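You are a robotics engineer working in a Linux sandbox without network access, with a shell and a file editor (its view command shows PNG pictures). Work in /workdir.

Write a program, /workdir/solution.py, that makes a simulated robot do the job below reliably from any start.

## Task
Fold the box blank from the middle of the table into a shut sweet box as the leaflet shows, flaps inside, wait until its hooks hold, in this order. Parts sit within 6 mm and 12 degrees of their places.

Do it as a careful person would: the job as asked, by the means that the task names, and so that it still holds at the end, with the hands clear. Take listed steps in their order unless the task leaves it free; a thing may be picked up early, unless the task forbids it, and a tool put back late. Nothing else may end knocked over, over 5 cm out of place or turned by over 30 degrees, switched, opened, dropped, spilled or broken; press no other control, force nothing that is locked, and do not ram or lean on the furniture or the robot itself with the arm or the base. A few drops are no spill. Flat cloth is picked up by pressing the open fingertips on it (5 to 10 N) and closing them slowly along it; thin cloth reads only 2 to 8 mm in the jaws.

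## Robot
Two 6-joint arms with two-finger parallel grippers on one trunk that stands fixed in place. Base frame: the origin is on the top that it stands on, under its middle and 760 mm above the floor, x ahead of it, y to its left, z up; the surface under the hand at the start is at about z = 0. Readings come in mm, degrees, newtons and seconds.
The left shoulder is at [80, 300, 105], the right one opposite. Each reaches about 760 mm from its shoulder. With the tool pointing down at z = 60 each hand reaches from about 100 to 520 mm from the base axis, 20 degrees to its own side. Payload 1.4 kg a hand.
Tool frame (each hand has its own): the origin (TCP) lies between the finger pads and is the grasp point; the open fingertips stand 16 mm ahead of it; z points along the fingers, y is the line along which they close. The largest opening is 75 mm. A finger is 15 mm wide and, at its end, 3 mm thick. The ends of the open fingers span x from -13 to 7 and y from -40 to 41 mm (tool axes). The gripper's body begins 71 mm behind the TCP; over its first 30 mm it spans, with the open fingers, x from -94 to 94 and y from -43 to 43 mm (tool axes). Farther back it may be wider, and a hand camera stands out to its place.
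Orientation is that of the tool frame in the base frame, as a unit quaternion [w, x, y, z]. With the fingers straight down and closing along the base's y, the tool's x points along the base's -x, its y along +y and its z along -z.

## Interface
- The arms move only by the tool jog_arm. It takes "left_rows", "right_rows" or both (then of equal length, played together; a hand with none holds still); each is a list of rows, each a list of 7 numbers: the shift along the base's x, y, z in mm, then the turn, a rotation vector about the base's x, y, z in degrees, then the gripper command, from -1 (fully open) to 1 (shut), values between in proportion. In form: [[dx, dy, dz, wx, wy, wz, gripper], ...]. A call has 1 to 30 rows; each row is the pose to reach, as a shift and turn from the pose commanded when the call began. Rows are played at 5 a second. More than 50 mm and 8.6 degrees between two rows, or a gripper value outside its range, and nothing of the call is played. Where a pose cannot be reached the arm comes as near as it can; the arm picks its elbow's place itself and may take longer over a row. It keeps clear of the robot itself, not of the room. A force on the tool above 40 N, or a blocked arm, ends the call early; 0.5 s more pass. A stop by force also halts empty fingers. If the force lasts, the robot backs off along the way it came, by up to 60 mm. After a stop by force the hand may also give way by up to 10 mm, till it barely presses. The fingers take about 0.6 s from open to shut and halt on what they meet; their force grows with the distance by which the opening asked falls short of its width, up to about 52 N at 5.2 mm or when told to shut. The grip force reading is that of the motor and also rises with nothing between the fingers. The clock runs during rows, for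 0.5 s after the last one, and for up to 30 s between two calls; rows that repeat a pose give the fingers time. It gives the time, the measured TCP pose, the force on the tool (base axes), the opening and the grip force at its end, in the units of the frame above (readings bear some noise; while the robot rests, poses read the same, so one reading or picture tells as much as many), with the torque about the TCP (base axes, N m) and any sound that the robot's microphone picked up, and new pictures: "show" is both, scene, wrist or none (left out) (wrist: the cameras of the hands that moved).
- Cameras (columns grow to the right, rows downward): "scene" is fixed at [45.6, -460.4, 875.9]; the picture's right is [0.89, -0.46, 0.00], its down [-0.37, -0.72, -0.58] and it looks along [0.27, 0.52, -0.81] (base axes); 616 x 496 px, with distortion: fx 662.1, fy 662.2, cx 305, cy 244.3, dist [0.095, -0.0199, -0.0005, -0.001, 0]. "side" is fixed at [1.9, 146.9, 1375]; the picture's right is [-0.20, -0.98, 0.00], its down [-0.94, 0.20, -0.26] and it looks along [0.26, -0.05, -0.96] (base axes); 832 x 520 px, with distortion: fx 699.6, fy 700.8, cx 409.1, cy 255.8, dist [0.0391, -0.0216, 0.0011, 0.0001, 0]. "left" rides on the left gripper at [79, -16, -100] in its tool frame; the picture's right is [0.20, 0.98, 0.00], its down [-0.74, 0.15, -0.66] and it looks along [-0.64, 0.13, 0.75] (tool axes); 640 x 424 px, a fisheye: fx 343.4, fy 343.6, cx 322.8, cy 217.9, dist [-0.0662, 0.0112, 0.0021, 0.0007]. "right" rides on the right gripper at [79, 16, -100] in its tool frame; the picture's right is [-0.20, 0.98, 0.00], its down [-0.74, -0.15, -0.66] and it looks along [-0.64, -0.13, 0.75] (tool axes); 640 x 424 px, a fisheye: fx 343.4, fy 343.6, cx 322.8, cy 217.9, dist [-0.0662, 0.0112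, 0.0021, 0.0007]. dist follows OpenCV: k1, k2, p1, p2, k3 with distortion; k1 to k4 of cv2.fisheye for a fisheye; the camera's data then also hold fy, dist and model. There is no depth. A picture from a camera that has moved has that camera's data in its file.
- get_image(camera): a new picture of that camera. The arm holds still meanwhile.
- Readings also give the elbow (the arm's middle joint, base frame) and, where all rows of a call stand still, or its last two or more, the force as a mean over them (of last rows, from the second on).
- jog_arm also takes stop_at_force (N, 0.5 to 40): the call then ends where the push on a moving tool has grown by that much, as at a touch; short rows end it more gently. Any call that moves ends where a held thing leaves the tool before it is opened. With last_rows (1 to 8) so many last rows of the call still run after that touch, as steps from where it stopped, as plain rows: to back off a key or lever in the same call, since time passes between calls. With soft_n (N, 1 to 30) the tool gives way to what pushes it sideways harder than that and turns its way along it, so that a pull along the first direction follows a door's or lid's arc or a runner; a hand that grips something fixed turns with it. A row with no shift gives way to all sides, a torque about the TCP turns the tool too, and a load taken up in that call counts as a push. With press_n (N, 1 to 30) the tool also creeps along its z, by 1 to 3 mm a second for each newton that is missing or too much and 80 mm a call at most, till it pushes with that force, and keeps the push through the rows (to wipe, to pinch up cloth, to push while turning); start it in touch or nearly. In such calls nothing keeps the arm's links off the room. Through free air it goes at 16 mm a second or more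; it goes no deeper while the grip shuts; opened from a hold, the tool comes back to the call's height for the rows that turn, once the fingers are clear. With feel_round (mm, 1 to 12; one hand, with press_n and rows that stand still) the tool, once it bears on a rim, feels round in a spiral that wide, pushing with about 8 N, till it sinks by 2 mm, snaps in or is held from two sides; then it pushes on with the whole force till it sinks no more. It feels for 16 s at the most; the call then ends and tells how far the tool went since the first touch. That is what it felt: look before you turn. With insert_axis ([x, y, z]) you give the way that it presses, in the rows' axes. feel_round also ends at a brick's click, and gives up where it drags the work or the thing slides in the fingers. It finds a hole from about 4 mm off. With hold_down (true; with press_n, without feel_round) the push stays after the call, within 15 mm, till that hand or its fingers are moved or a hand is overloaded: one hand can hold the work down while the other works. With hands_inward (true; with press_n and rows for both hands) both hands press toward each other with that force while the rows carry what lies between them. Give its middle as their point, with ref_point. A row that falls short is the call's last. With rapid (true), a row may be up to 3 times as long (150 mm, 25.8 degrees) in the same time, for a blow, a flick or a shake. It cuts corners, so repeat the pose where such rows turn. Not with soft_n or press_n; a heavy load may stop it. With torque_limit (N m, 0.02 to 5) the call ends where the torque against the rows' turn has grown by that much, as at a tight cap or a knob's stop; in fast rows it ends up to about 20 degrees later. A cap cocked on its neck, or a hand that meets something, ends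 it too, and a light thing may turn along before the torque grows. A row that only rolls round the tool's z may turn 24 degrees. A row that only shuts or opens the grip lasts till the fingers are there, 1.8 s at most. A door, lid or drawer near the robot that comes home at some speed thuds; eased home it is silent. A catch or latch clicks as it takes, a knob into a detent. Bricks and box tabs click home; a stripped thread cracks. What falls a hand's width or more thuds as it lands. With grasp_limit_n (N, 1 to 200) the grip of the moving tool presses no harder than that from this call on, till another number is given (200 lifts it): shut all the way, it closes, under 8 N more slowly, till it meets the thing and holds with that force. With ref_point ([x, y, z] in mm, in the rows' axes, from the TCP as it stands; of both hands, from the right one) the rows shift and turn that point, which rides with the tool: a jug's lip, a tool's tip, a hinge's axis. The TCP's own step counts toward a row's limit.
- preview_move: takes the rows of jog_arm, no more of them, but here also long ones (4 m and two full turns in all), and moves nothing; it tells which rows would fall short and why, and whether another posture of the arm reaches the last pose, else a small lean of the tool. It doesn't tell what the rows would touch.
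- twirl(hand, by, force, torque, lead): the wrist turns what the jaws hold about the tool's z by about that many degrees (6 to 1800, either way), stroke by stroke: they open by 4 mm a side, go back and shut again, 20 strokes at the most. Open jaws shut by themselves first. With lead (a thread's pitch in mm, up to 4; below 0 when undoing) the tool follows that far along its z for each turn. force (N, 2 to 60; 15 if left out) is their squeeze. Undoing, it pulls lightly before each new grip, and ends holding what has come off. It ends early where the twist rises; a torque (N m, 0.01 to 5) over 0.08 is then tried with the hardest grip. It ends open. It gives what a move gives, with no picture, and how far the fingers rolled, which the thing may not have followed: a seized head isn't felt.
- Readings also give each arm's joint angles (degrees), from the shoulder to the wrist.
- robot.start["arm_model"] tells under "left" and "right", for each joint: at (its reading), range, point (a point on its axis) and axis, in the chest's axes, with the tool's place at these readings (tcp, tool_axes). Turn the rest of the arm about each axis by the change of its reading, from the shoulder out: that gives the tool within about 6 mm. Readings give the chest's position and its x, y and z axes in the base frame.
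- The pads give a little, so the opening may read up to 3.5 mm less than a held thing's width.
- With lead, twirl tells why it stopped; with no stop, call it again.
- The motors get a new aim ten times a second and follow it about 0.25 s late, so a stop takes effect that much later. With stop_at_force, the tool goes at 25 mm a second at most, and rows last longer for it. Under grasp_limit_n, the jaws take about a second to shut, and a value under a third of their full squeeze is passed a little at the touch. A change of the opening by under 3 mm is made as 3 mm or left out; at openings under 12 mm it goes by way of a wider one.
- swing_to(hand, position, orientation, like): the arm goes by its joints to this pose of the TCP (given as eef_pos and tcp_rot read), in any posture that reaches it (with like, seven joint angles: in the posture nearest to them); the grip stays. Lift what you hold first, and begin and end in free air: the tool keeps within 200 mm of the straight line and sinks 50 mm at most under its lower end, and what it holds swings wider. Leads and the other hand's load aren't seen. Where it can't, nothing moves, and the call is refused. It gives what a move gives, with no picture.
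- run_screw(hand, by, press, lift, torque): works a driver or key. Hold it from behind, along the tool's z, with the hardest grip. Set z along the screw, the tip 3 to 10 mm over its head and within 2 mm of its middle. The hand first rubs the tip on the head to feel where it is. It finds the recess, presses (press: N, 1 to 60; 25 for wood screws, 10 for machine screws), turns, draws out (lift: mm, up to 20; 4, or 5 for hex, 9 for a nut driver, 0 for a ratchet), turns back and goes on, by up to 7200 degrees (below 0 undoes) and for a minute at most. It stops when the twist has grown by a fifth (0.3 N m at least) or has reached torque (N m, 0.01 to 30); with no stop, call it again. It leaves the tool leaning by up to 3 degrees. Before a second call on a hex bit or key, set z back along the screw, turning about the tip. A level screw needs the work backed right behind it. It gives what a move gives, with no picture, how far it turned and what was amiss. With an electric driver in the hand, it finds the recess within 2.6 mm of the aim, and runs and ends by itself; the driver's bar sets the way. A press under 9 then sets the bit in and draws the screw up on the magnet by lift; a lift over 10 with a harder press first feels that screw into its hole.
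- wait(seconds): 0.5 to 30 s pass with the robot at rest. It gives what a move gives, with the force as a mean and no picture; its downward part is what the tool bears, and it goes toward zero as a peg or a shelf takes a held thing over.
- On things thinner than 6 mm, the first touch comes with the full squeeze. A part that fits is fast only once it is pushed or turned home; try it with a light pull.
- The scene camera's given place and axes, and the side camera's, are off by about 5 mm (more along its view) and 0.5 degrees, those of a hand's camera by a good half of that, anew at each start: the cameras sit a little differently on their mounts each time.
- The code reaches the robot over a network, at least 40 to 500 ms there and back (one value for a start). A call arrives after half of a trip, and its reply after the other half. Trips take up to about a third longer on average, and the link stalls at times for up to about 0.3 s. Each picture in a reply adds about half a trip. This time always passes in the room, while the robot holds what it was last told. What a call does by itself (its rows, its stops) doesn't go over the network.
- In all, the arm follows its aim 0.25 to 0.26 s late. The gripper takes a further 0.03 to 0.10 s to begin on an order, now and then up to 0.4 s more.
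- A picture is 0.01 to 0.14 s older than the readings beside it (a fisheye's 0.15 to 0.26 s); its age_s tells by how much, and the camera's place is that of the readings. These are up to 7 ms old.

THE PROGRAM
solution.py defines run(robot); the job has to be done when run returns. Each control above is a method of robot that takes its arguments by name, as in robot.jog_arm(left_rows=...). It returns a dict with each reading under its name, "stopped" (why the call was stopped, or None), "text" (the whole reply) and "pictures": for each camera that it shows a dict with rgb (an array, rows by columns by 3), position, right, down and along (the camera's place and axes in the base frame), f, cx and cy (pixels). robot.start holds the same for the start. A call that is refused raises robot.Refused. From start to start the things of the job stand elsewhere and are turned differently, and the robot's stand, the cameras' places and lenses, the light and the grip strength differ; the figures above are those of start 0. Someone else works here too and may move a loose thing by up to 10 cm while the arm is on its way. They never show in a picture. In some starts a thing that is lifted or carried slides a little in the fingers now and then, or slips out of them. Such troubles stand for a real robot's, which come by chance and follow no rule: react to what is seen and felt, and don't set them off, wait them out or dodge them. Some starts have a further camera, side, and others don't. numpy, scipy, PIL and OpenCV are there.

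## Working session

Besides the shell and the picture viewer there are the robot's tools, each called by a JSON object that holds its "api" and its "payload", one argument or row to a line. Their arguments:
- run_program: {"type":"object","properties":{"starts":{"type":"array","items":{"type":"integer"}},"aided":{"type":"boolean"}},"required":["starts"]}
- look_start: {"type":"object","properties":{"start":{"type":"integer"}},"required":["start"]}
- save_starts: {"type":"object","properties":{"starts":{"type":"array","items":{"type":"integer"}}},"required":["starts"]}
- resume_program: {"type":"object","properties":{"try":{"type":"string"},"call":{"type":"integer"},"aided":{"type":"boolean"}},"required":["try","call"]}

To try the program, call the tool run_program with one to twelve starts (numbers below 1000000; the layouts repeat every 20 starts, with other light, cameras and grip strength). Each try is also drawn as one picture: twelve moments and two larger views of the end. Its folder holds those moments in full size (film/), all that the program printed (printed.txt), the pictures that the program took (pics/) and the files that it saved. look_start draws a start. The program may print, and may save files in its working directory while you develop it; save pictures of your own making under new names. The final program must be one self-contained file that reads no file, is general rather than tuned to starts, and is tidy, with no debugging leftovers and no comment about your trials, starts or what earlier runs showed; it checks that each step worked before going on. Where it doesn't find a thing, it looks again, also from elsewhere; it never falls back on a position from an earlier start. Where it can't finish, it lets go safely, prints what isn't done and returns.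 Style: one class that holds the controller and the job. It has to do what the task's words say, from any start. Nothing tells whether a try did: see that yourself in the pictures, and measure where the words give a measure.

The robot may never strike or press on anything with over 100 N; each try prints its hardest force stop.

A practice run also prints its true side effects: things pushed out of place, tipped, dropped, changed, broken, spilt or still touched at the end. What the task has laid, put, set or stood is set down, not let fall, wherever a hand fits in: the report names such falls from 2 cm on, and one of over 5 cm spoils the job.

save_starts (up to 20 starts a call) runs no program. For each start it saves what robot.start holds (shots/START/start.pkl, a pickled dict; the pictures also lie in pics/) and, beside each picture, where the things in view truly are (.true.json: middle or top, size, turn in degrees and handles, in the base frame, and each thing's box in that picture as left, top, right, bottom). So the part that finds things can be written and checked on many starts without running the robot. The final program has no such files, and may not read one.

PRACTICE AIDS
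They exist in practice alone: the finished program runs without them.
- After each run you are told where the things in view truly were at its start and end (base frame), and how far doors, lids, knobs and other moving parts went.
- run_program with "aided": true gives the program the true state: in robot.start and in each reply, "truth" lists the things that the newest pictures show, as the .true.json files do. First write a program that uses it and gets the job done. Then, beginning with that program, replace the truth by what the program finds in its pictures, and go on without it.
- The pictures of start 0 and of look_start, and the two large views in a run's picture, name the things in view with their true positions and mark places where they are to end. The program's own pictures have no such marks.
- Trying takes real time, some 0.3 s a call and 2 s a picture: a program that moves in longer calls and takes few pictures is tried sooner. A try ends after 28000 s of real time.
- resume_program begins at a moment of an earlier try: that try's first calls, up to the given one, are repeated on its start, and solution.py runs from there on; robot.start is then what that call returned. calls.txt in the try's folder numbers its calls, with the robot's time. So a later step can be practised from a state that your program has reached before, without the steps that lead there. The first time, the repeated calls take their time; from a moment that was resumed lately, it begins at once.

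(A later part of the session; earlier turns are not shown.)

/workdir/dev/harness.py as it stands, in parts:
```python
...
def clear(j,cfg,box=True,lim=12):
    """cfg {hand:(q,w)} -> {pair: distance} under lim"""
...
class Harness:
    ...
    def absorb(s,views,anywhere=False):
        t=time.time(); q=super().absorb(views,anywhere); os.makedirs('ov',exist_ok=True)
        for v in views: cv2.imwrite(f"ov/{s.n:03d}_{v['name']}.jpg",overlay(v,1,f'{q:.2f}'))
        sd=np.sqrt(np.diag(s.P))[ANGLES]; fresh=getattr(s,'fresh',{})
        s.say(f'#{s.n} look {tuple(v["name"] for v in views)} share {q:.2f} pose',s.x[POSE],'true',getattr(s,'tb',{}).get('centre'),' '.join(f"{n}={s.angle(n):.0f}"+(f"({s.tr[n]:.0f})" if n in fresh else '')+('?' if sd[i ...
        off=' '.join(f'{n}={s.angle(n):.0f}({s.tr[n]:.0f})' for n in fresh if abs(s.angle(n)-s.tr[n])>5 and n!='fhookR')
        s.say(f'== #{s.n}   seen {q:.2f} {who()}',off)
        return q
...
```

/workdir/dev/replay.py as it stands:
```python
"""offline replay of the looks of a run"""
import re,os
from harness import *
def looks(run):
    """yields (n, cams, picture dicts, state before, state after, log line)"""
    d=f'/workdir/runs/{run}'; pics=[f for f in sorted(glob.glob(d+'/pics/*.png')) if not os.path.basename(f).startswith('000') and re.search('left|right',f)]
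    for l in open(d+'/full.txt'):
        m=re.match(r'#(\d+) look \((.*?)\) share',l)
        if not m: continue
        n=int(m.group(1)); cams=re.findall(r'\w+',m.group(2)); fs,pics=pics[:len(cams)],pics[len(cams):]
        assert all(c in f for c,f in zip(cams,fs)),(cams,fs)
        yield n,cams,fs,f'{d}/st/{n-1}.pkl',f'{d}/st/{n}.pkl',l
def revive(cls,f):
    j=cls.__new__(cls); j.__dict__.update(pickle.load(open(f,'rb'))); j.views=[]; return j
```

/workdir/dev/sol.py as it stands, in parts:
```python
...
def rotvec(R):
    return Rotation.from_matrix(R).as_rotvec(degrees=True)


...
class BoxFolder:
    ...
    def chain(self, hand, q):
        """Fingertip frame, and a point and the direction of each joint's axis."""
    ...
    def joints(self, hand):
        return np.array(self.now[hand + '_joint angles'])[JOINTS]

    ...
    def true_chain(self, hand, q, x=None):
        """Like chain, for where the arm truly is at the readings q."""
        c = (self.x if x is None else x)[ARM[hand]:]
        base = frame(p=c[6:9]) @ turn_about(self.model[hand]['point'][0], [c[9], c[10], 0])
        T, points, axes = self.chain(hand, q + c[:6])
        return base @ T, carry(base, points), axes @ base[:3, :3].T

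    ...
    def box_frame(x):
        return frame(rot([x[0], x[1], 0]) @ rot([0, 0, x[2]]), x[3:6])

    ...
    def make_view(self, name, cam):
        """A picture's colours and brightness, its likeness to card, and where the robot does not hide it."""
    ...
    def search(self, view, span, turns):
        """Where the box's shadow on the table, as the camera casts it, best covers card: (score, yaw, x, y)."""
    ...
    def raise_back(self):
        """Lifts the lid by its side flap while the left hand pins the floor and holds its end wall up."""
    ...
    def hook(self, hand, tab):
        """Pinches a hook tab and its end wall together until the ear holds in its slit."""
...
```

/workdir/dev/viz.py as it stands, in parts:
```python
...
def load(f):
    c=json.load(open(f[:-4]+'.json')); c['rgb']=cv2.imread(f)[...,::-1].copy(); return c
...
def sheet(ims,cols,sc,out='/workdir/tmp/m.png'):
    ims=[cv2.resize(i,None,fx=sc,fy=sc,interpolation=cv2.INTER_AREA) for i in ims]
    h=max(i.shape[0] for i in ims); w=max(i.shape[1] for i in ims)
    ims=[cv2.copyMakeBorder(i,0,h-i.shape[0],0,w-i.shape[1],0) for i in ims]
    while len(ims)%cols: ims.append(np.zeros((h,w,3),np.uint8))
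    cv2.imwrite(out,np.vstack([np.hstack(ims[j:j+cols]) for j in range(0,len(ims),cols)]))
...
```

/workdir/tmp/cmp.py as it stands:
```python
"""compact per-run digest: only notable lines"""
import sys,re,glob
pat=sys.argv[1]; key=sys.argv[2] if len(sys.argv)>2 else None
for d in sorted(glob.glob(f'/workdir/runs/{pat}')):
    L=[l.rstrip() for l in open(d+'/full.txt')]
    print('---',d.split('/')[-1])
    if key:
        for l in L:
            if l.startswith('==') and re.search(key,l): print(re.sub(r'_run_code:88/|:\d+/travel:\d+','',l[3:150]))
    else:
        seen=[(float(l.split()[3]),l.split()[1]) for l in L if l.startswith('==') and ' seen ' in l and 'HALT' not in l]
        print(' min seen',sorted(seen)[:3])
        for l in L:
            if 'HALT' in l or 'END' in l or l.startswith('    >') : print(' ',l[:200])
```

```bash
cd /workdir; python tmp/cmp.py '039_start108' '.' | sed -n 1,150p | grep -v "overlook\|park" | cut -c1-140
```

```text
--- 039_start108
#7   seen 0.91 find:831/survey:811
#12   seen 0.82 find:831/survey:811
#14 t=29 take 290 -110 1 y9 t0
#16   seen 0.90 carry_along:858/take:760
#17 t=38 carry_along:858/take:761 290 -110 1 y9 t0 fhookR=10
#18 t=40 carry_along:858/take:762 290 -109 1 y9 t0 front=59
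#19 t=41 carry_along:859/swing:770 290 -109 1 y9 t0 front=67 fhookL=18
#20 t=44 bring_home:876/carry_along:861 243 -62 1 y-55 t1 back=1
#21 t=46 carry_along:865/swing:770 244 -63 1 y-55 t0 front=51
#21 HALT step 0: the right hand cannot reach [ 160. -121.   56.]
#22 t=48 withdraw:153/withdraw:789 244 -63 1 y-55 t0
#23 t=49 withdraw:153/withdraw:789 244 -63 1 y-55 t0
#32   seen 0.88 find:831/survey:811 sideL=22(32)
#37   seen 0.77 find:831/survey:811 sideL=23(32)
#39 t=80 take 244 -63 1 y-55 t0 fhookR=10
#41   seen 0.87 carry_along:858/take:760
#42 t=88 carry_along:858/take:761 244 -63 1 y-55 t0
#43 t=90 carry_along:858/take:762 245 -63 1 y-55 t0 front=58
#44 t=91 carry_along:859/swing:770 245 -61 1 y-55 t0 front=68
#45 t=93 bring_home:876/carry_along:861 242 -47 2 y-66 t1
#46 t=94 carry_along:865/swing:770 245 -46 1 y-66 t0 front=50
#47 t=97 carry_along:866/let_go:779 248 -45 1 y-67 t1
#49   seen 0.89 bring_home:876/carry_along:869
#51 t=102 take 248 -45 1 y-67 t1
#53   seen 0.80 carry_along:858/take:760
#54 t=106 carry_along:858/take:761 248 -45 1 y-67 t1
#55 t=107 carry_along:858/take:762 250 -44 1 y-67 t0 front=56
#56 t=108 carry_along:859/swing:770 250 -42 1 y-67 t0 front=68
#57 t=110 bring_home:876/carry_along:861 272 -14 2 y-89 t1
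#58 t=112 carry_along:865/swing:770 272 -14 1 y-90 t0 front=53
#59 t=114 carry_along:866/let_go:779 272 -14 1 y-90 t1
#61   seen 0.77 bring_home:876/carry_along:869
#66   seen 0.88 bring_home:875/survey:811 sideL=23(31)
#71   seen 0.85 bring_home:875/survey:811 sideL=23(31)
#72 t=134 take 272 -14 1 y-90 t1
#73 t=137 take 272 -14 1 y-90 t1
#76   seen 0.80 raise_walls:884/take:760 sideL=23(31)
#77 t=143 raise_walls:884/take:761 272 -14 1 y-90 t1
#78 t=144 raise_walls:884/take:762 272 -13 1 y-90 t0 endR=34 endL=48
#79 t=147 raise_walls:885/swing:770 273 -14 3 y-90 t0 endR=91 endL=90
#80 t=149 raise_walls:886/swing:770 273 -14 2 y-90 t1 endR=53
#81 t=152 raise_walls:887/let_go:779 273 -14 2 y-90 t1 endR=43
#82 t=156 take 273 -14 2 y-90 t1 fhookR=20
#84   seen 0.83 raise_walls:890/take:760 sideL=23(30)
#85 t=160 raise_walls:890/take:761 273 -14 2 y-90 t1 bhookL=60
#86 t=161 raise_walls:890/take:762 273 -14 2 y-90 t1 front=60
#87 t=163 raise_walls:892/swing:770 273 -14 2 y-90 t1 front=91
#88 t=166 raise_walls:893/swing:770 273 -14 2 y-90 t1 front=56
#89 t=168 raise_walls:894/let_go:779 273 -14 2 y-90 t1
#90 t=170 take 273 -14 2 y-90 t1 sideR=32
#90 HALT step 0: an arm fell short of its way
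#91 t=172 withdraw:153/withdraw:789 274 -22 1 y-88 t0 endL=66 fhookR=0 endR=41
#92 t=175 withdraw:790/let_go:779 273 -25 1 y-88 t0 endL=51 sideL=30 tuck=31
#93 t=176 withdraw:153/withdraw:789 273 -25 1 y-88 t0
#94 t=178 withdraw:790/let_go:779 273 -25 1 y-88 t0
#104   seen 0.90 find:831/survey:811
#109   seen 0.82 find:831/survey:811 bhookL=53(59) sideL=23(30)
#110 t=209 take 273 -25 1 y-88 t0 fhookR=0
#111 t=212 take 273 -25 1 y-88 t0
#114   seen 0.90 raise_walls:884/take:760 bhookL=53(59)
#115 t=223 raise_walls:884/take:761 273 -25 1 y-88 t0
#116 t=225 raise_walls:884/take:762 273 -25 1 y-88 t0 endR=52 endL=62
#117 t=227 raise_walls:885/swing:770 275 -25 1 y-88 t0 endR=91 endL=91
#118 t=230 raise_walls:886/swing:770 275 -25 1 y-88 t0 endR=52
#119 t=232 raise_walls:887/let_go:779 275 -25 1 y-88 t0 endR=46
#120 t=236 take 275 -25 1 y-88 t0 fhookR=20
#122   seen 0.83 raise_walls:890/take:760 bhookL=53(58)
#123 t=240 raise_walls:890/take:761 275 -25 1 y-88 t0
#124 t=241 raise_walls:890/take:762 275 -25 1 y-88 t0 front=62
#125 t=243 raise_walls:892/swing:770 274 -24 1 y-88 t0 front=91
#126 t=246 raise_walls:893/swing:770 275 -25 1 y-88 t0 front=56
#127 t=248 raise_walls:894/let_go:779 275 -25 1 y-88 t0 bhookL=58
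#128 t=250 take 275 -25 1 y-88 t0
#128 HALT step 0: an arm fell short of its way
#129 t=252 withdraw:153/withdraw:789 277 -35 1 y-86 t0 endL=64
#130 t=254 withdraw:790/let_go:779 276 -37 1 y-85 t0 fhookL=16 fhookR=0 endL=52
#131 t=256 withdraw:153/withdraw:789 276 -37 1 y-85 t0
#132 t=258 withdraw:790/let_go:779 276 -37 1 y-85 t0
#141   seen 0.90 find:831/survey:811 bhookL=51(58) sideL=20(29)
#146   seen 0.88 find:831/survey:811 bhookL=52(58) sideL=20(29)
#148 t=289 take 276 -37 1 y-85 t0
#150   seen 0.87 carry_along:858/take:760 bhookL=52(58) sideL=20(29)
#151 t=298 carry_along:858/take:761 276 -37 1 y-85 t0
#152 t=299 carry_along:858/take:762 277 -38 2 y-85 t0 front=62
#153 t=300 carry_along:859/swing:770 277 -37 1 y-85 t0 front=68
#154 t=302 bring_home:876/carry_along:861 274 -16 4 y-90 t0
#155 t=303 carry_along:865/swing:770 274 -15 1 y-90 t0 front=54
#156 t=306 carry_along:866/let_go:779 274 -16 1 y-90 t0
#158   seen 0.81 bring_home:876/carry_along:869 bhookL=52(57) sideL=20(29)
#163   seen 0.85 bring_home:875/survey:811 bhookL=52(57) sideL=20(29)
#168   seen 0.86 bring_home:875/survey:811 bhookL=52(57) sideL=20(29)
#169 t=326 take 274 -16 1 y-90 t0
#170 t=329 take 274 -16 1 y-90 t0
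#173   seen 0.91 raise_walls:884/take:760 sideL=21(29)
#174 t=334 raise_walls:884/take:761 274 -16 1 y-90 t0
#175 t=336 raise_walls:884/take:762 275 -18 1 y-90 t0 endR=55 endL=59
#176 t=338 raise_walls:885/swing:770 275 -18 2 y-90 t0 endR=91 endL=91 bhookR=22 tuck=29
#177 t=340 raise_walls:886/swing:770 275 -18 2 y-90 t0 endR=53 fhookR=20
#178 t=343 raise_walls:887/let_go:779 275 -18 1 y-90 t0 endR=47
#179 t=347 take 275 -18 1 y-90 t0
#181   seen 0.77 raise_walls:890/take:760 sideL=21(28)
#182 t=351 raise_walls:890/take:761 275 -18 1 y-90 t0 sideR=30
#183 t=352 raise_walls:890/take:762 275 -18 2 y-90 t0 front=62 sideL=28
#184 t=354 raise_walls:892/swing:770 275 -17 1 y-90 t0 front=91
#185 t=356 raise_walls:893/swing:770 275 -17 1 y-90 t0 front=56
#186 t=360 raise_walls:894/let_go:779 275 -17 1 y-90 t0
#187 t=364 take 275 -17 1 y-90 t0 bhookL=56 fhookR=0
#189   seen 0.89 raise_back:909/take:760 endR=40(46) sideL=21(28)
#190 t=367 raise_back:909/take:761 275 -17 1 y-90 t0
#191 t=369 raise_back:909/take:762 275 -18 2 y-90 t0 sideR=40
#192 t=370 raise_walls:896/raise_back:910 275 -18 1 y-90 t0 endL=84
#193 t=373 raise_walls:896/raise_back:911 275 -18 1 y-90 t0 endL=91
#194 t=375 raise_back:912/swing:770 275 -18 1 y-90 t0 sideR=36 back=40 lid=4
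#195 t=377 raise_walls:896/raise_back:915 275 -18 1 y-90 t0 sideR=40
```

```bash
cd /workdir; grep -B3 "HALT" runs/039_start114/full.txt | cut -c1-200; cat > tmp/t1.py <<'E'
import sys; sys.path.insert(0,'/workdir/dev')
from replay import *
class J(Harness,BoxFolder):
    def play(s,steps,hold=0):
        for h,st in steps.items():
            A=s.chain(h,s.aim[h])[0]@inv(TIP); prev=A; pv=np.zeros(3)
            for i,(q,w) in enumerate(st):
                T=s.chain(h,q)[0]@inv(TIP); v=rotvec(T[:3,:3]@A[:3,:3].T)
                cfg={k:(q,w) if k==h else (s.aim[k],s.width[k]) for k in HANDS}
                print(i+1,q,'%.1f %.1f %.1f'%(np.linalg.norm(T[:3,3]-prev[:3,3]),np.linalg.norm(rotvec(T[:3,:3]@prev[:3,:3].T)),np.linalg.norm(v-pv)),' '.join(f'{k}={d:.0f}' for k,d in sorted(clear(s,cfg,box=False,lim=45).items(),key=lambda x:x[1]) if k.startswith('l.') and '/r.' in k)[:90]); prev=T; pv=v
        raise SystemExit
j=revive(J,'runs/039_start114/st/138.pkl')
try: j.hook('right','bhookR')
except SystemExit: pass
j=revive(J,'runs/039_start108/st/89.pkl')
try: j.raise_back()
except SystemExit: pass
E
python tmp/t1.py
```

```text
      | r at [135.1  35.6  51.5] err [ 0.1 -0.3 -1. ] [-0.1 -0.3 -0.3] F [-0.1  0.1 -1.7] w 0.0
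== #138 t=247 hook:936/travel:706 268 -13 1 y-91 t0 
      | r at [135.   35.7  51.8] err [ 0.1 -0.3 -1. ] [-0.1 -0.3 -0.3] F [-0.1  0.1 -1.7] w 0.0
== #138 HALT step 2: a call was refused: row 8 steps farther than a row can; nothing moved
1 [ -4.6  11.3 122.3  46.7  29.3  -1. ] 33.2 4.0 4.0 
2 [ -8.4  10.1 118.1  52.1  28.   -1.2] 33.3 4.0 4.0 
3 [-12.2   8.9 113.8  57.4  26.7  -1.4] 33.3 4.0 4.0 
4 [-16.    7.7 109.5  62.8  25.3  -1.7] 33.2 4.0 4.0 
5 [-19.8   6.5 105.3  68.2  24.   -1.9] 32.9 4.0 4.0 
6 [-23.7   5.3 101.   73.6  22.6  -2.1] 32.6 4.0 4.0 
7 [-27.5   4.2  96.8  78.9  21.3  -2.3] 32.1 4.0 4.0 
8 [-20.7   1.9  98.   77.8  28.3   3.2] 33.7 8.7 8.7 
9 [-13.9  -0.3  99.2  76.6  35.4   8.7] 30.8 8.1 8.1 
10 [ -7.1  -2.5 100.4  75.5  42.4  14.2] 27.9 7.5 7.5 
11 [ -0.3  -4.7 101.6  74.3  49.4  19.7] 25.1 6.9 7.0 
12 [  6.5  -6.9 102.8  73.1  56.5  25.2] 22.3 6.4 6.4 
13 [ 13.3  -9.2 104.   72.   63.5  30.7] 19.6 5.9 6.0 
14 [ 20.1 -11.4 105.3  70.8  70.6  36.2] 17.1 5.6 5.6 
15 [ 26.9 -13.6 106.5  69.6  77.6  41.7] 14.9 5.3 5.3 
16 [ 33.7 -15.8 107.7  68.5  84.7  47.2] 13.1 5.1 5.2 
17 [ 40.5 -18.  108.9  67.3  91.7  52.7] 12.0 5.1 5.2 
18 [ 47.3 -20.3 110.1  66.2  98.8  58.2] 11.6 5.2 5.3 
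19 [ 54.1 -22.5 111.3  65.  105.8  63.7] 12.0 5.4 5.5 
20 [ 60.9 -24.7 112.5  63.8 112.8  69.2] 13.1 5.7 5.9 
21 [ 67.8 -26.9 113.8  62.7 119.9  74.7] 14.6 6.0 6.2 
22 [ 74.6 -29.1 115.   61.5 126.9  80.2] 16.2 6.4 6.6 
23 [ 73.2 -27.2 119.8  56.4 129.2  75.5] 29.9 6.0 6.1 l.rack/r.f=21 l.f/r.f=22
24 [ 71.9 -25.3 124.6  51.2 131.6  70.8] 29.8 6.0 6.2 l.rack/r.f=19 l.f/r.f=22
25 [ 70.5 -23.4 129.4  46.1 133.9  66. ] 29.7 6.1 6.2 l.rack/r.f=25 l.f/r.f=25
26 [ 69.2 -21.5 134.2  40.9 136.2  61.3] 29.7 6.1 6.3 
27 [ 67.9 -19.6 139.1  35.8 138.5  56.6] 29.6 6.2 6.4 
1 [ 72.3 -48.2 153.9  20.  100.4 -31.2] 8.5 6.1 6.1 
2 [ 67.7 -44.4 151.4  20.3  96.9 -27.7] 9.2 6.3 6.3 
3 [ 63.2 -40.7 148.9  20.6  93.5 -24.1] 10.0 6.5 6.5 
4 [ 58.6 -36.9 146.5  20.9  90.  -20.6] 10.8 6.6 6.6 l.w5/r.f=33
5 [ 54.  -33.1 144.   21.2  86.6 -17.1] 11.7 6.8 6.8 l.w5/r.f=22 l.w4/r.f=24
6 [ 49.5 -29.3 141.5  21.5  83.1 -13.5] 12.7 6.9 6.9 l.w5/r.f=29 l.w4/r.f=31 l.w5/r.rack=33
7 [ 44.9 -25.5 139.   21.8  79.7 -10. ] 13.7 7.0 7.0 l.w5/r.f=39 l.w4/r.f=41
8 [ 40.3 -21.8 136.6  22.1  76.2  -6.5] 14.7 7.1 7.2 
9 [ 35.8 -18.  134.1  22.4  72.8  -2.9] 15.8 7.3 7.3 
10 [ 31.2 -14.2 131.6  22.7  69.3   0.6] 17.0 7.4 7.4 
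11 [ 26.6 -10.4 129.1  23.   65.9   4.1] 18.1 7.4 7.5 
12 [ 22.1  -6.7 126.7  23.3  62.4   7.7] 19.4 7.5 7.6 
13 [ 17.5  -2.9 124.2  23.6  59.   11.2] 20.6 7.6 7.6 
14 [ 12.9   0.9 121.7  23.9  55.5  14.7] 21.9 7.7 7.7 
15 [  8.4   4.7 119.3  24.2  52.1  18.3] 23.2 7.7 7.8 
16 [  3.8   8.5 116.8  24.5  48.6  21.8] 24.5 7.8 7.8 
```

```bash
cd /workdir; python - <<'E'
import sys; sys.path.insert(0,'/workdir/dev')
from viz import *
fs=['039_start105/ov/115_left','039_start108/ov/237_left','039_start115/ov/127_left','039_start116/ov/160_left']
import os
sheet([cv2.imread(f'runs/{f}.jpg') if os.path.exists(f'runs/{f}.jpg') else cv2.imread(f'runs/{f}.jpg'.replace('left','right')) for f in fs],2,1)
E
```

```text
(no output)
```

View /workdir/tmp/m.png

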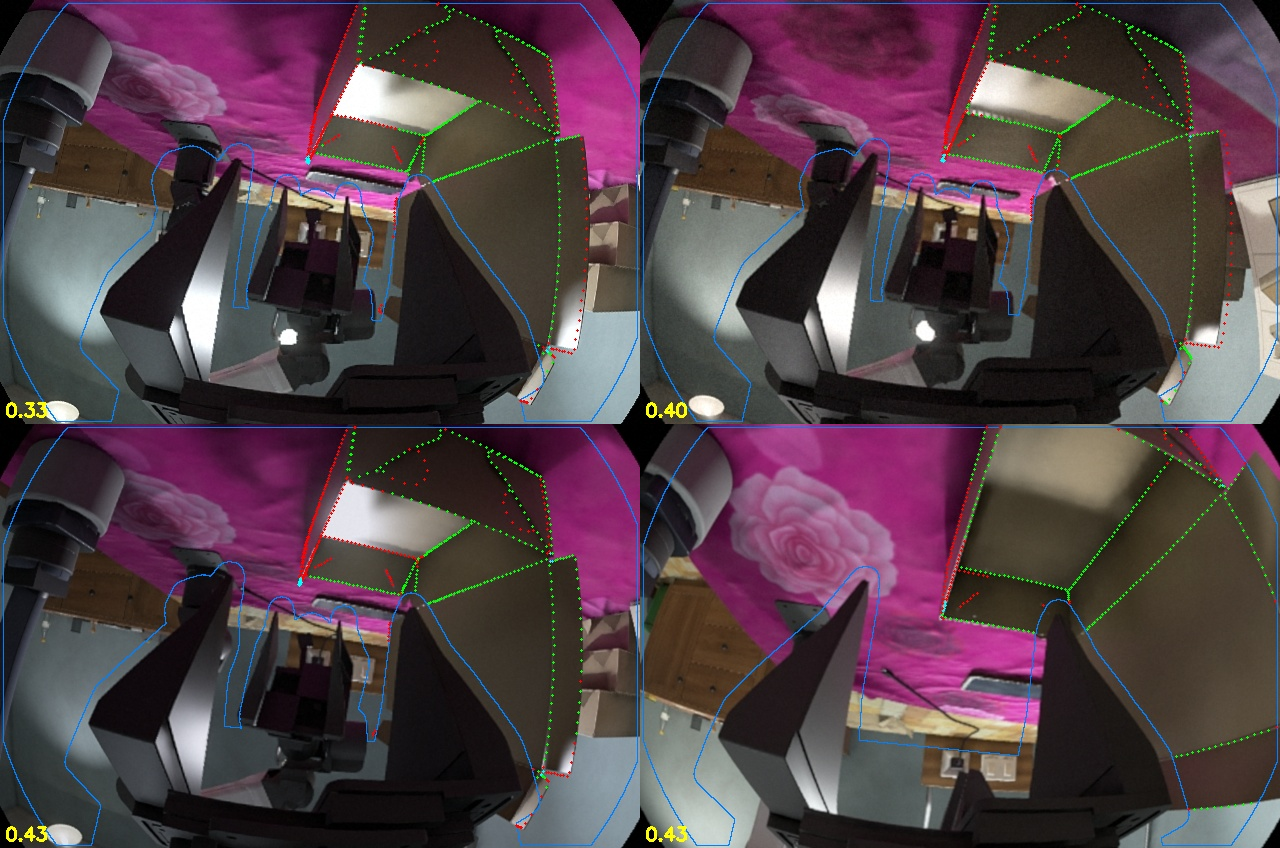

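```bash
cd /workdir; grep -A3 "out of reach" runs/039_start108/full.txt | cut -c1-250; cat > tmp/t1.py <<'E'
import sys; sys.path.insert(0,'/workdir/dev')
from replay import *
class J(Harness,BoxFolder):
    def play(s,steps,hold=0):
        x=s.x.copy()
        for h,st in steps.items():
            for i,(q,w) in enumerate(st[:9]):
                cfg={k:(q,w) if k==h else (s.aim[k],s.width[k]) for k in HANDS}; out=[]
                for nominal in (0,1):
                    s.x=x.copy()
                    if nominal: s.x[21:]=0
                    out.append(' '.join(f'{k}={d:.0f}' for k,d in sorted(clear(s,cfg,box=False,lim=60).items(),key=lambda x:x[1]) if k.startswith('l.') and '/r.' in k)[:60])
                print(i+1,out)
        raise SystemExit
import glob
for f in ['039_start108/st/89','039_start108/st/127','039_start108/st/186','039_start110/st/64']:
  j=revive(J,f'runs/{f}.pkl'); print(f,j.x[21:32],j.x[38:49])
  try: j.raise_back()
  except SystemExit: pass
E
python tmp/t1.py
```

```text
    > right hand out of reach, approached as far as the arm can: row 7 (row 7: the arm would meet the other arm; short by 8.0 mm and 4.0 degrees)
== #90 t=170 take:759/travel:706 273 -14 2 y-90 t1 sideR=32
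      | r at [ 60.1 -22.5  78.7] err [0. 0. 0.] [0. 0. 0.] F [-0.2 -1.2  1.2] w 75.1
== #90 HALT step 0: an arm fell short of its way
--
    > right hand out of reach, approached as far as the arm can: row 6 (row 6: the arm would meet the other arm; short by 3.0 mm and 2.0 degrees)
== #128 t=250 take:759/travel:706 275 -25 1 y-88 t0 
      | r at [ 59.3 -35.6  84.3] err [0. 0. 0.] [0. 0. 0.] F [ 1.3 -1.9 -1.6] w 75.1
== #128 HALT step 0: an arm fell short of its way
039_start108/st/89 [-0.1 -0.2  0.   0.2 -0.8 -0.8 -0.9  2.2 -0.6  0.6 -0.4] [-0.8  0.3  0.7  1.3 -1.6  0.4  5.1 -1.1 -2.7 -0.6 -1.1]
1 ['', '']
2 ['l.w5/r.rack=48 l.w5/r.f=51 l.w4/r.f=54', 'l.w5/r.rack=48 l.w5/r.f=49 l.w4/r.rack=49 l.w4/r.f=52']
3 ['l.w5/r.f=43 l.w4/r.f=45 l.w5/r.rack=45 l.w4/r.rack=48', 'l.w5/r.f=41 l.w5/r.rack=42 l.w4/r.rack=44 l.w4/r.f=44']
4 ['l.w5/r.f=33 l.w4/r.f=34 l.w5/r.rack=41 l.w4/r.rack=43', 'l.w5/r.f=34 l.w5/r.rack=36 l.w4/r.f=37 l.w4/r.rack=38']
5 ['l.w5/r.f=22 l.w4/r.f=24 l.w5/r.rack=34 l.w4/r.rack=37 l.rack', 'l.w5/r.f=23 l.w4/r.f=26 l.w5/r.rack=28 l.w4/r.rack=30 l.rack']
6 ['l.w5/r.f=29 l.w4/r.rack=31 l.w4/r.f=31 l.w5/r.rack=33 l.rack', 'l.w4/r.f=25 l.w5/r.f=25 l.w5/r.rack=31 l.w4/r.rack=32 l.rack']
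7 ['l.w5/r.f=39 l.w4/r.f=41 l.w5/r.rack=42 l.w4/r.rack=42 l.rack', 'l.w4/r.f=35 l.w5/r.f=35 l.w5/r.rack=39 l.w4/r.rack=41 l.rack']
8 ['', 'l.rack/r.f=55 l.w5/r.f=56 l.w4/r.f=58']
9 ['', '']
039_start108/st/127 [-0.3 -0.3  0.4 -0.  -1.1 -0.8 -1.5  2.3  0.3  0.7 -0.4] [-0.6  0.2  0.7  1.3 -1.6  0.4  5.1 -1.  -2.4 -0.7 -1. ]
1 ['', '']
2 ['l.w5/r.f=51', 'l.w5/r.f=46 l.w5/r.rack=47 l.w4/r.rack=48 l.w4/r.f=48']
3 ['l.w5/r.rack=44 l.w5/r.f=45 l.w4/r.rack=47 l.w4/r.f=47', 'l.w5/r.f=42 l.w5/r.rack=42 l.w4/r.f=43 l.w4/r.rack=44']
4 ['l.w5/r.f=36 l.w4/r.f=37 l.w5/r.rack=38 l.w4/r.rack=40', 'l.w5/r.f=32 l.w5/r.rack=34 l.w4/r.rack=37 l.w4/r.f=37']
5 ['l.w5/r.f=25 l.w4/r.f=27 l.w5/r.rack=30 l.w4/r.rack=33', 'l.w5/r.f=25 l.w5/r.rack=27 l.w4/r.f=27 l.w4/r.rack=28']
6 ['l.w4/r.f=30 l.w5/r.f=31 l.w4/r.rack=34 l.w5/r.rack=37 l.rack', 'l.w4/r.f=29 l.w5/r.f=30 l.w5/r.rack=33 l.w4/r.rack=35 l.rack']
7 ['l.w4/r.f=39 l.w5/r.f=39 l.w4/r.rack=42 l.w5/r.rack=44 l.rack', 'l.w4/r.f=37 l.w5/r.f=37 l.w5/r.rack=40 l.w4/r.rack=41 l.rack']
8 ['', 'l.w5/r.f=57 l.rack/r.f=58 l.w4/r.f=59']
9 ['', 'l.rack/r.f=55']
039_start108/st/186 [-0.4  0.1  1.2 -0.6 -1.2 -0.7 -0.6  2.3  2.1  0.4 -0.9] [-0.5  0.2  0.7  1.3 -1.6  0.5  5.5 -0.3 -2.3 -0.7 -1. ]
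1 ['', '']
2 ['l.w5/r.f=52 l.w4/r.f=55', 'l.w5/r.rack=46 l.w4/r.rack=48 l.w5/r.f=49 l.w4/r.f=52']
3 ['l.w5/r.f=43 l.w5/r.rack=46 l.w4/r.f=46 l.w4/r.rack=49', 'l.w5/r.rack=41 l.w5/r.f=42 l.w4/r.rack=43 l.w4/r.f=45']
4 ['l.w5/r.f=33 l.w4/r.f=35 l.w5/r.rack=42 l.w4/r.rack=44', 'l.w5/r.f=33 l.w5/r.rack=35 l.w4/r.f=36 l.w4/r.rack=37']
5 ['l.w5/r.f=23 l.w4/r.f=25 l.w5/r.rack=34 l.w4/r.rack=38', 'l.w5/r.f=22 l.w4/r.f=25 l.w5/r.rack=27 l.w4/r.rack=30 l.rack']
6 ['l.w5/r.f=29 l.w4/r.rack=32 l.w4/r.f=32 l.w5/r.rack=33 l.rack', 'l.w4/r.f=25 l.w5/r.f=26 l.w4/r.rack=30 l.w5/r.rack=32 l.rack']
7 ['l.w5/r.f=40 l.w5/r.rack=42 l.w4/r.f=42 l.w4/r.rack=43 l.rack', 'l.w5/r.f=35 l.w4/r.f=36 l.w4/r.rack=40 l.w5/r.rack=41 l.rack']
8 ['', 'l.rack/r.f=53 l.w5/r.f=57 l.w4/r.f=57']
9 ['', '']
039_start110/st/64 [-0.  -0.3  0.6  0.5  1.  -2.9 -1.6  1.  -1.5  0.2 -0.3] [ 0.7  0.1  0.  -1.5 -1.5 -1.3  0.1  1.6 -1.2 -0.4 -0.4]
1 ['', '']
2 ['l.w5/r.rack=49 l.w5/r.f=52 l.w4/r.f=54', 'l.w5/r.f=51 l.w4/r.f=54']
3 ['l.w5/r.f=43 l.w5/r.rack=45 l.w4/r.f=46 l.w4/r.rack=47', 'l.w5/r.f=42 l.w4/r.f=44 l.w5/r.rack=49 l.w4/r.rack=52']
4 ['l.w5/r.f=33 l.w4/r.f=35 l.w5/r.rack=40 l.w4/r.rack=43', 'l.w4/r.f=31 l.w5/r.f=31 l.w5/r.rack=45 l.w4/r.rack=45']
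5 ['l.w5/r.f=23 l.w4/r.f=24 l.w5/r.rack=33 l.w4/r.rack=36 l.rack', 'l.w5/r.f=21 l.w4/r.f=23 l.w5/r.rack=39 l.w4/r.rack=41']
6 ['l.w5/r.f=28 l.w4/r.f=31 l.w4/r.rack=32 l.w5/r.rack=34 l.rack', 'l.w5/r.f=34 l.w4/r.rack=34 l.w5/r.rack=34 l.w4/r.f=35']
7 ['l.w5/r.f=39 l.w4/r.f=41 l.w4/r.rack=42 l.w5/r.rack=43 l.rack', 'l.w5/r.f=46 l.w5/r.rack=47 l.w4/r.f=48 l.w4/r.rack=49 l.rack']
8 ['', '']
9 ['', '']
```

```bash
cd /workdir; cat > tmp/t2.py <<'E'
import re,glob,numpy as np,sys
np.set_printoptions(suppress=True,precision=1,linewidth=200)
for d in sorted(glob.glob('/workdir/runs/'+sys.argv[1])):
    L=open(d+'/full.txt').read().split('\n'); E=[]
    for a,b in zip(L,L[1:]):
        if a.startswith('==') and '/travel' in a:
            m=re.search(r'err \[(.*?)\] \[(.*?)\]',b)
            E.append([np.linalg.norm(np.array(m.group(k).split(),float)) for k in(1,2)]+[int(a.split()[1][1:])])
    E=np.array(E); print(d[-12:],'pos',np.percentile(E[:,0],[50,90,100]),'rot',np.percentile(E[:,1],[50,90,100]),'worst at',E[E[:,0].argsort()[-3:],2])
E
python tmp/t2.py '03[79]*'
```

```text
s/037_start0 pos [1.  1.7 2.2] rot [0.4 0.5 0.5] worst at [139. 186. 113.]
s/037_start1 pos [1.3 2.2 2.8] rot [0.3 0.5 0.5] worst at [145.  49. 186.]
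/037_start12 pos [1.5 2.1 2.3] rot [0.3 0.5 0.5] worst at [ 92. 186.  43.]
s/037_start4 pos [0.8 1.5 2.6] rot [0.4 0.5 0.5] worst at [ 92. 188.  37.]
039_start103 pos [1.2 2.  3.9] rot [0.3 0.5 0.7] worst at [ 77. 175. 104.]
039_start105 pos [1.  1.6 2.2] rot [0.3 0.5 0.6] worst at [ 65. 197. 186.]
039_start106 pos [1.4 2.9 4.6] rot [0.3 0.4 0.6] worst at [ 92. 133.  65.]
039_start108 pos [1.2 2.5 3.2] rot [0.3 0.5 0.8] worst at [319. 137. 100.]
039_start109 pos [1.5 2.3 2.7] rot [0.3 0.4 0.6] worst at [  3.  77. 187.]
039_start110 pos [1.  1.9 2.6] rot [0.4 0.5 0.6] worst at [175. 139. 202.]
039_start111 pos [0.8 1.5 2.2] rot [0.3 0.5 0.6] worst at [188.  65.  37.]
039_start114 pos [1.1 2.  2.8] rot [0.3 0.5 0.6] worst at [112. 239.  43.]
039_start115 pos [1.5 2.3 3.3] rot [0.3 0.5 0.7] worst at [187. 200.  77.]
039_start116 pos [1.2 2.  2.2] rot [0.4 0.5 0.6] worst at [ 14. 231. 264.]
```

```bash
cd /workdir; cat > tmp/ev2.py <<'E'
import sys; sys.path.insert(0,'/workdir/dev')
from replay import *
cv2.setNumThreads(1)
def shares(views):
    out=[]
    for key in (lambda m:m['outline'],lambda m:m['inner']&~m['outline']&(EDGE_KIND[m['k']]!=SLIT)):
        f=[((m['weight']>0)&(abs(m['offset'])<2))[key(m)] for m in (v['edges'] for v in views) if m]
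        out+=[sum(a.sum() for a in f),sum(map(len,f))]
    return out
rng=np.random.default_rng(1); R=[]
for run in sys.argv[2:]:
    for n,cams,fs,before,after,line in looks(run):
        for kind in (0,1,2):
            j=revive(BoxFolder,before); views=[j.make_view(c,load(f)) for c,f in zip(cams,fs)]; x1=revive(BoxFolder,after).x
            if kind:
                a=rng.uniform(0,360); r=rng.uniform(*[(12,30),(30,100)][kind-1]); j.x[2:5]+=[rng.normal(0,4*kind),r*cos(a),r*sin(a)]
            j.absorb(views)
            # error of the box as the hand sees it
            E=[inv(j.box_frame(x))@j.true_chain(cams[0],j.joints(cams[0]),x)[0] for x in (j.x,x1)]
            R.append((run,n,kind,np.linalg.norm(E[0][:3,3]-E[1][:3,3]),*shares(views)))
pickle.dump(R,open(sys.argv[1],'wb'))
E
export OMP_NUM_THREADS=1 OPENBLAS_NUM_THREADS=1
time (python tmp/ev2.py tmp/e1.pkl 039_start105 039_start115 039_start110 & python tmp/ev2.py tmp/e2.pkl 039_start116 039_start103 039_start106; wait)
cat > tmp/ev2s.py <<'E'
import pickle,numpy as np
np.set_printoptions(suppress=True,precision=2,linewidth=200)
R=pickle.load(open('tmp/e1.pkl','rb'))+pickle.load(open('tmp/e2.pkl','rb')); A=np.array([r[2:] for r in R],float)
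good=A[:,0]==0; rec=(A[:,0]>0)&(A[:,1]<4); lost=(A[:,0]>0)&(A[:,1]>10)
print(good.sum(),rec.sum(),lost.sum(),'recovered small',(rec&(A[:,0]==1)).sum(),'large',(rec&(A[:,0]==2)).sum())
for w in (0,.5,1,2):
    s=(A[:,2]+w*A[:,4])/(10+A[:,3]+w*A[:,5])
    print(w,'good',np.percentile(s[good],[0,1,5,50]),'lost',np.percentile(s[lost],[50,75,90,95,99,100]))
E
python tmp/ev2s.py
```

```text
218 24 385 recovered small 24 large 0
0 good [0.25 0.43 0.59 0.8 ] lost [0.1  0.22 0.35 0.44 0.62 0.91]
0.5 good [0.33 0.5  0.62 0.81] lost [0.16 0.26 0.37 0.42 0.61 0.89]
1 good [0.37 0.53 0.65 0.82] lost [0.19 0.29 0.37 0.43 0.61 0.87]
2 good [0.41 0.55 0.63 0.82] lost [0.2  0.3  0.4  0.45 0.61 0.86]
real	2m2.623s
user	3m48.740s
sys	0m0.610s
```

```bash
cd /workdir; cat > tmp/t3.py <<'E'
"""estimate(truth) at the confirming looks"""
import re,glob,sys
want={'fold_corner_tabs:\d+$':['cornerL','cornerR','tuck','lid'],'fold_tuck_flap:\d+$':['tuck','cornerL','cornerR'],'fold_side_flaps:\d+$':['lid','sideL','sideR'],'tuck_in:\d+$':['lid'],'shut_lid.*survey':['lid','front','endL','endR'],'hook:\d+$':['bhookL','fhookL','fhookR','bhookR']}
for pat,names in want.items():
    if len(sys.argv)>2 and not re.search(sys.argv[2],pat): continue
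    print(pat,names)
    for d in sorted(glob.glob('/workdir/runs/'+sys.argv[1])):
        L=open(d+'/full.txt').read().split('\n'); out=[]
        for a,b in zip(L,L[1:]):
            if ' look (' in a and re.search(pat,b.split()[4]):
                out.append(' '.join(re.search(' '+n+r'=(\S+)',a).group(1) for n in names))
        print('  ',d.split('_')[-1],' | '.join(out))
E
python tmp/t3.py '039*' 'corner|tuck|side|shut' 2>/dev/null
```

```text
fold_corner_tabs:\d+$ ['cornerL', 'cornerR', 'tuck', 'lid']
   start103 61(59) 61(61) 29(26) -2(-2)
   start105 60(59) 59(60) 30(28) -2(-2)
   start106 60(59) 59(59) 29(27) -2(-3)
   start108 57(58) 60(59) 25(24) -3(-3)
   start109 60(59) 58(59) 27(25) -2(-2)
   start110 60(58) 58(59) 27(26) -4(-5)
   start111 58(58) 59(59) 26(25) -4(-4)
   start114 58(58) 59(58) 25(24) -4(-4)
   start115 58(58) 59(59) 30(28) -3(-3)
   start116 60(59) 59(59) 25(25) -3(-3)
fold_tuck_flap:\d+$ ['tuck', 'cornerL', 'cornerR']
   start103 47(46) 58(57) 62(59)
   start105 47(46) 60(59) 58(59)
   start106 48(47) 61(58) 61(59)
   start108 45(45) 59(57) 63(59)?
   start109 46(46) 59(58) 61(59)
   start110 49(49) 57(56) 62(59)
   start111 45(45) 60(56) 60(58)
   start114 47(47) 58(57) 61(58)
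   start115 45(46) 57(56) 61(59)
   start116 45(45) 59(58) 61(59)
fold_side_flaps:\d+$ ['lid', 'sideL', 'sideR']
   start103 -2(-1) 20(20) 20(19) | 32(31) 89(88) 89(88)
   start105 -2(-1) 22(22) 20(19) | 35(35) 89(88) 90(88)
   start106 -2(-2) 18(18) 17(16) | 37(35) 89(88) 90(88)
   start108 -3(-3) 21(22) 20(19) | 36(35) 88(88) 90(88)
   start109 -2(-2) 21(22) 20(19) | 35(34) 89(88) 90(88)
   start110 -4(-4) 19(19) 24(23) | 39(38) 90(88) 90(88)
   start111 -4(-4) 20(20) 18(17) | 37(36) 90(88) 90(88)
   start114 -3(-3) 17(18) 18(18) | 33(32) 89(88) 90(88)
   start115 -3(-2) 19(19) 19(18) | 36(36) 90(88) 90(88)
   start116 -2(-3) 24(24) 19(18) | 35(34) 90(88) 90(88)
tuck_in:\d+$ ['lid']
   start103 81(81)
   start105 76(76)
   start106 78(79)
   start108 80(81)
   start109 76(76)
   start110 80(80)
   start111 77(76)
   start114 78(79)
   start115 79(80)
   start116 82(82)
shut_lid.*survey ['lid', 'front', 'endL', 'endR']
   start103 90(92) 90(89) 91(90) 90(90) | 91(92) 90(89) 91(90) 89(90)
   start105 91(93) 89(89) 91(90) 92(90) | 91(93) 89(89) 89(90) 92(90)
   start106 91(92) 91(89) 88(90) 90(90) | 91(92) 91(89) 90(90) 90(90)
   start108 90(92) 90(89) 91(90) 90(90) | 90(92) 89(89) 89(90) 89(90)
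   start109 91(93) 89(89) 90(90) 91(90) | 91(93) 89(89) 89(90) 93(90)
   start110 91(92) 90(89) 91(90) 90(90) | 91(92) 89(89) 91(90) 89(90)
   start111 91(92) 90(89) 89(90) 90(90) | 91(92) 89(89) 89(90) 92(90)
   start114 91(93) 90(89) 89(90) 92(90) | 91(93) 89(89) 89(90) 92(90)
   start115 90(91) 91(89) 92(90) 89(90) | 90(91) 91(89) 87(90) 89(90)
   start116 92(93) 90(89) 90(90) 90(90) | 92(93) 89(89) 89(90) 93(90)
```

```bash
cd /workdir; for s in 103 105 106 109 111 116; do echo start $s; grep -A1 "tuck_in:108[01345]" runs/039_start$s/full.txt | grep -v "^--\|thud" | sed 's/_run_code:88\///; s/\[[-0-9. ]*\] F/F/g; s/ w 0.0//g' | paste - - | tr -s ' ' | cut -c1-230; done
```

```text
start 103
== #201 t=389 tuck_in:1080 297 -16 1 y-91 t0 lid=60	 | r at [ 1.1 -58.6 100.9] err [0.9 0.7 1. ] F [-3.8 1.6 2. ]
== #202 t=392 tuck_in:1081 298 -14 1 y-91 t0 tuck=102 lid=69	 | r at [ 0.3 -47.3 73.8] err [ 0.1 -9.1 -3.8] F [ 1.8 -5.5 -1.4] | l at [-24.2 67.3 8.1] err [0.8 9.3 1.1] F [ 2.1 6. -0.1]
== #203 t=394 tuck_in:1083 299 -15 1 y-91 t0 lid=82	 | r at [ 0.4 -50.7 50.9] err [ 0.3 -8.5 -3.7] F [ 0.8 -2.5 2.2]
== #204 t=396 tuck_in:1084 299 -16 1 y-90 t0 tuck=94	 | r at [ 0.4 -75.2 68.1] err [ 0.3 0. -0.4] F [ 0.7 0.4 -2.2] | l at [-25.1 85.1 11.1] err [-0.1 0.1 0. ] F [-2.1 -2.6 -0.4]
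== #205 t=398 tuck_in:1085 299 -16 1 y-90 t0 	 | r at [ 0.6 -89.5 113.3] err [ 0.4 0.9 -0.2] F [ 1.8 -0.8 -3.2] | l at [-25.4 92. 69.4] err [-0.5 0.2 0.3] F [-3.7 -5.1 -2.8]
start 105
== #189 t=423 tuck_in:1080 287 -23 1 y-92 t0 lid=61	 | r at [ 0.7 -59.8 99.8] err [ 0.5 -0.7 0.7] F [-1.9 1.8 2.2]
== #190 t=426 tuck_in:1081 289 -22 2 y-91 t1 tuck=86 lid=73	 | r at [ -0.3 -48.7 73.7] err [ -0.5 -10.3 -4. ] F [ 1.4 -4.5 0.6] | l at [-24.2 69.1 8.4] err [ 0.8 11.1 1.2] F [1.6 6.8 1.7]
== #191 t=428 tuck_in:1083 290 -23 1 y-91 t0 tuck=102 lid=77	 | r at [ -3.4 -50.5 54.6] err [-3.6 -8.2 -0. ] F [ 0.5 -2.8 1.3]
== #192 t=430 tuck_in:1084 288 -25 1 y-90 t0 tuck=95	 | r at [ -0.1 -75.3 67.9] err [-0.2 0.1 -0.6] F [-1.3 0.5 -2.2] | l at [-24.7 85.8 13. ] err [0.3 0.8 1.6] F [-3.6 -5. -1. ]
== #193 t=433 tuck_in:1085 288 -25 1 y-90 t0 	 | r at [ 0.7 -89.8 113.4] err [ 0.4 0.8 -0. ] F [ 2.1 -1.5 -2.6] | l at [-25.7 93. 70.6] err [-0.9 1.4 1.2] F [-2.8 -4.1 -1.7]
start 106
== #189 t=419 tuck_in:1080 269 -7 1 y-94 t0 tuck=51 lid=59	 | r at [ -0. -58.2 100.4] err [0. 0.8 1.2] F [ 0.6 -0.1 2.3]
== #190 t=422 tuck_in:1081 268 -7 2 y-94 t1 tuck=102 lid=69	 | r at [ -0.6 -47.2 74. ] err [-0.6 -9. -3.7] F [-1.3 -4. 0.5] | l at [-23.8 68.4 7. ] err [ 1.2 10.5 0. ] F [0.7 6.4 0.9]
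== #191 t=425 tuck_in:1083 269 -7 1 y-94 t0 back=89 lid=79	 | r at [ -3. -51.2 53.9] err [-3. -9. -0.7] F [ 1.6 -3.3 4.6]
== #192 t=427 tuck_in:1084 268 -7 1 y-94 t0 tuck=94	 | r at [ -0.8 -74.3 67.7] err [-0.8 1. -0.8] F [ 0.1 0.8 -2.4] | l at [-25.5 85.6 12.3] err [-0.5 0.6 1.2] F [-1.2 -3.7 -0.5]
== #193 t=429 tuck_in:1085 268 -7 1 y-94 t0 	 | r at [ -0.6 -91.1 113.1] err [-0.6 -0.7 -0.4] F [ 2.2 0.5 -2.3] | l at [-26.2 92.5 69.1] err [-1.1 0.7 -0. ] F [-2.4 -4.6 -2.5]
start 109
== #201 t=407 tuck_in:1080 285 -10 1 y-90 t0 tuck=48 lid=62	 | r at [ 0.8 -57.5 99. ] err [ 0.7 1.4 -0. ] F [-1.8 2.5 0.9]
== #202 t=410 tuck_in:1081 288 -8 2 y-90 t2 tuck=87 lid=73	 | r at [ -0.3 -48. 72.8] err [-0.4 -9.8 -4.8] F [ 0.9 -5.7 0.3] | l at [-25.1 69.5 8.2] err [-0.1 11.5 1.3] F [1.8 7.9 0.8]
== #203 t=413 tuck_in:1083 289 -9 1 y-90 t0 tuck=102 lid=76	 | r at [ -4.4 -50.1 54.6] err [-4.4 -7.9 0. ] F [-0.3 -2.4 1.4]
== #204 t=415 tuck_in:1084 288 -12 1 y-88 t0 tuck=95	 | r at [ -0.1 -74.5 67.3] err [-0.2 0.7 -1.2] F [-2.3 2.4 0.2] | l at [-25.4 85.6 12.3] err [-0.4 0.7 1.3] F [-2. -3. -0.6]
== #205 t=416 tuck_in:1085 288 -12 1 y-88 t0 	 | r at [ 0.9 -90.3 113.4] err [0.8 0.1 0. ] F [ 3.5 -0.9 -3.6] | l at [-24.4 92. 69.8] err [0.5 0.3 0.7] F [-3.3 -4.5 -1.7]
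start 111
== #189 t=353 tuck_in:1080 274 -14 1 y-94 t0 tuck=48 lid=61	 | r at [ 0. -58.9 99.8] err [0.3 0. 0.2] F [ 1.1 0.4 -0.2]
== #190 t=356 tuck_in:1081 276 -14 2 y-95 t1 tuck=86 lid=73	 | r at [ -1.2 -48.5 74.1] err [ -0.9 -10.4 -3.7] F [ 1.4 -5.9 0.5] | l at [-24.2 69.3 7.2] err [ 0.8 11.3 0.4] F [1.2 6.7 0.2]
== #191 t=358 tuck_in:1083 277 -14 1 y-95 t0 tuck=102 lid=76	 | r at [ -5.1 -50.6 55.9] err [-4.9 -8.5 1.1] F [-0.1 -1.8 2.4]
== #192 t=360 tuck_in:1084 276 -16 1 y-93 t0 tuck=95	 | r at [ -0.3 -75.1 69. ] err [-0.1 0. 0.3] F [ 0.4 1.1 -2. ] | l at [-25.5 85.4 11.3] err [-0.4 0.4 0.4] F [-2.3 -4.5 -0.1]
== #193 t=361 tuck_in:1085 276 -16 1 y-93 t0 	 | r at [ -0.5 -90. 114.6] err [-0.2 0.1 0.9] F [ 0. 1.2 -3.7] | l at [-26.4 92. 68.3] err [-1.2 0.1 -0.5] F [-2.1 -3.6 -2.1]
start 116
== #246 t=477 tuck_in:1080 276 -14 1 y-88 t0 lid=61	 | r at [ -0.5 -58.4 99.3] err [-0.5 0.8 -0.4] F [-0.8 1.3 0.1]
== #247 t=481 tuck_in:1081 278 -13 1 y-88 t0 tuck=102 lid=70	 | r at [ -1.1 -47.3 73.5] err [-1.1 -9. -4.2] F [ 1.3 -6. 0.4] | l at [-25. 68.8 8.4] err [ 0. 10.9 1.3] F [3.1 8.7 0.7]
== #248 t=483 tuck_in:1083 279 -14 1 y-88 t0 lid=83	 | r at [ -0.2 -51.3 50. ] err [-0.1 -9.1 -4.7] F [ 0.5 -1.6 3.1]
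== #249 t=485 tuck_in:1084 278 -15 1 y-88 t0 tuck=94	 | r at [ -0.8 -74.4 67.1] err [-0.7 0.9 -1.5] F [ 0.3 0.6 -1.8] | l at [-24.8 84.7 11.1] err [ 0.2 -0.3 -0.2] F [-0.9 -2.4 -1.4]
== #250 t=486 tuck_in:1085 278 -15 1 y-88 t0 	 | r at [ 0.5 -88.8 112.5] err [ 0.5 1.7 -1. ] F [ 2.4 -0.2 -2.1] | l at [-25.8 92.5 68.7] err [-0.8 0.8 -0.5] F [1.6 2. 0.5]
```

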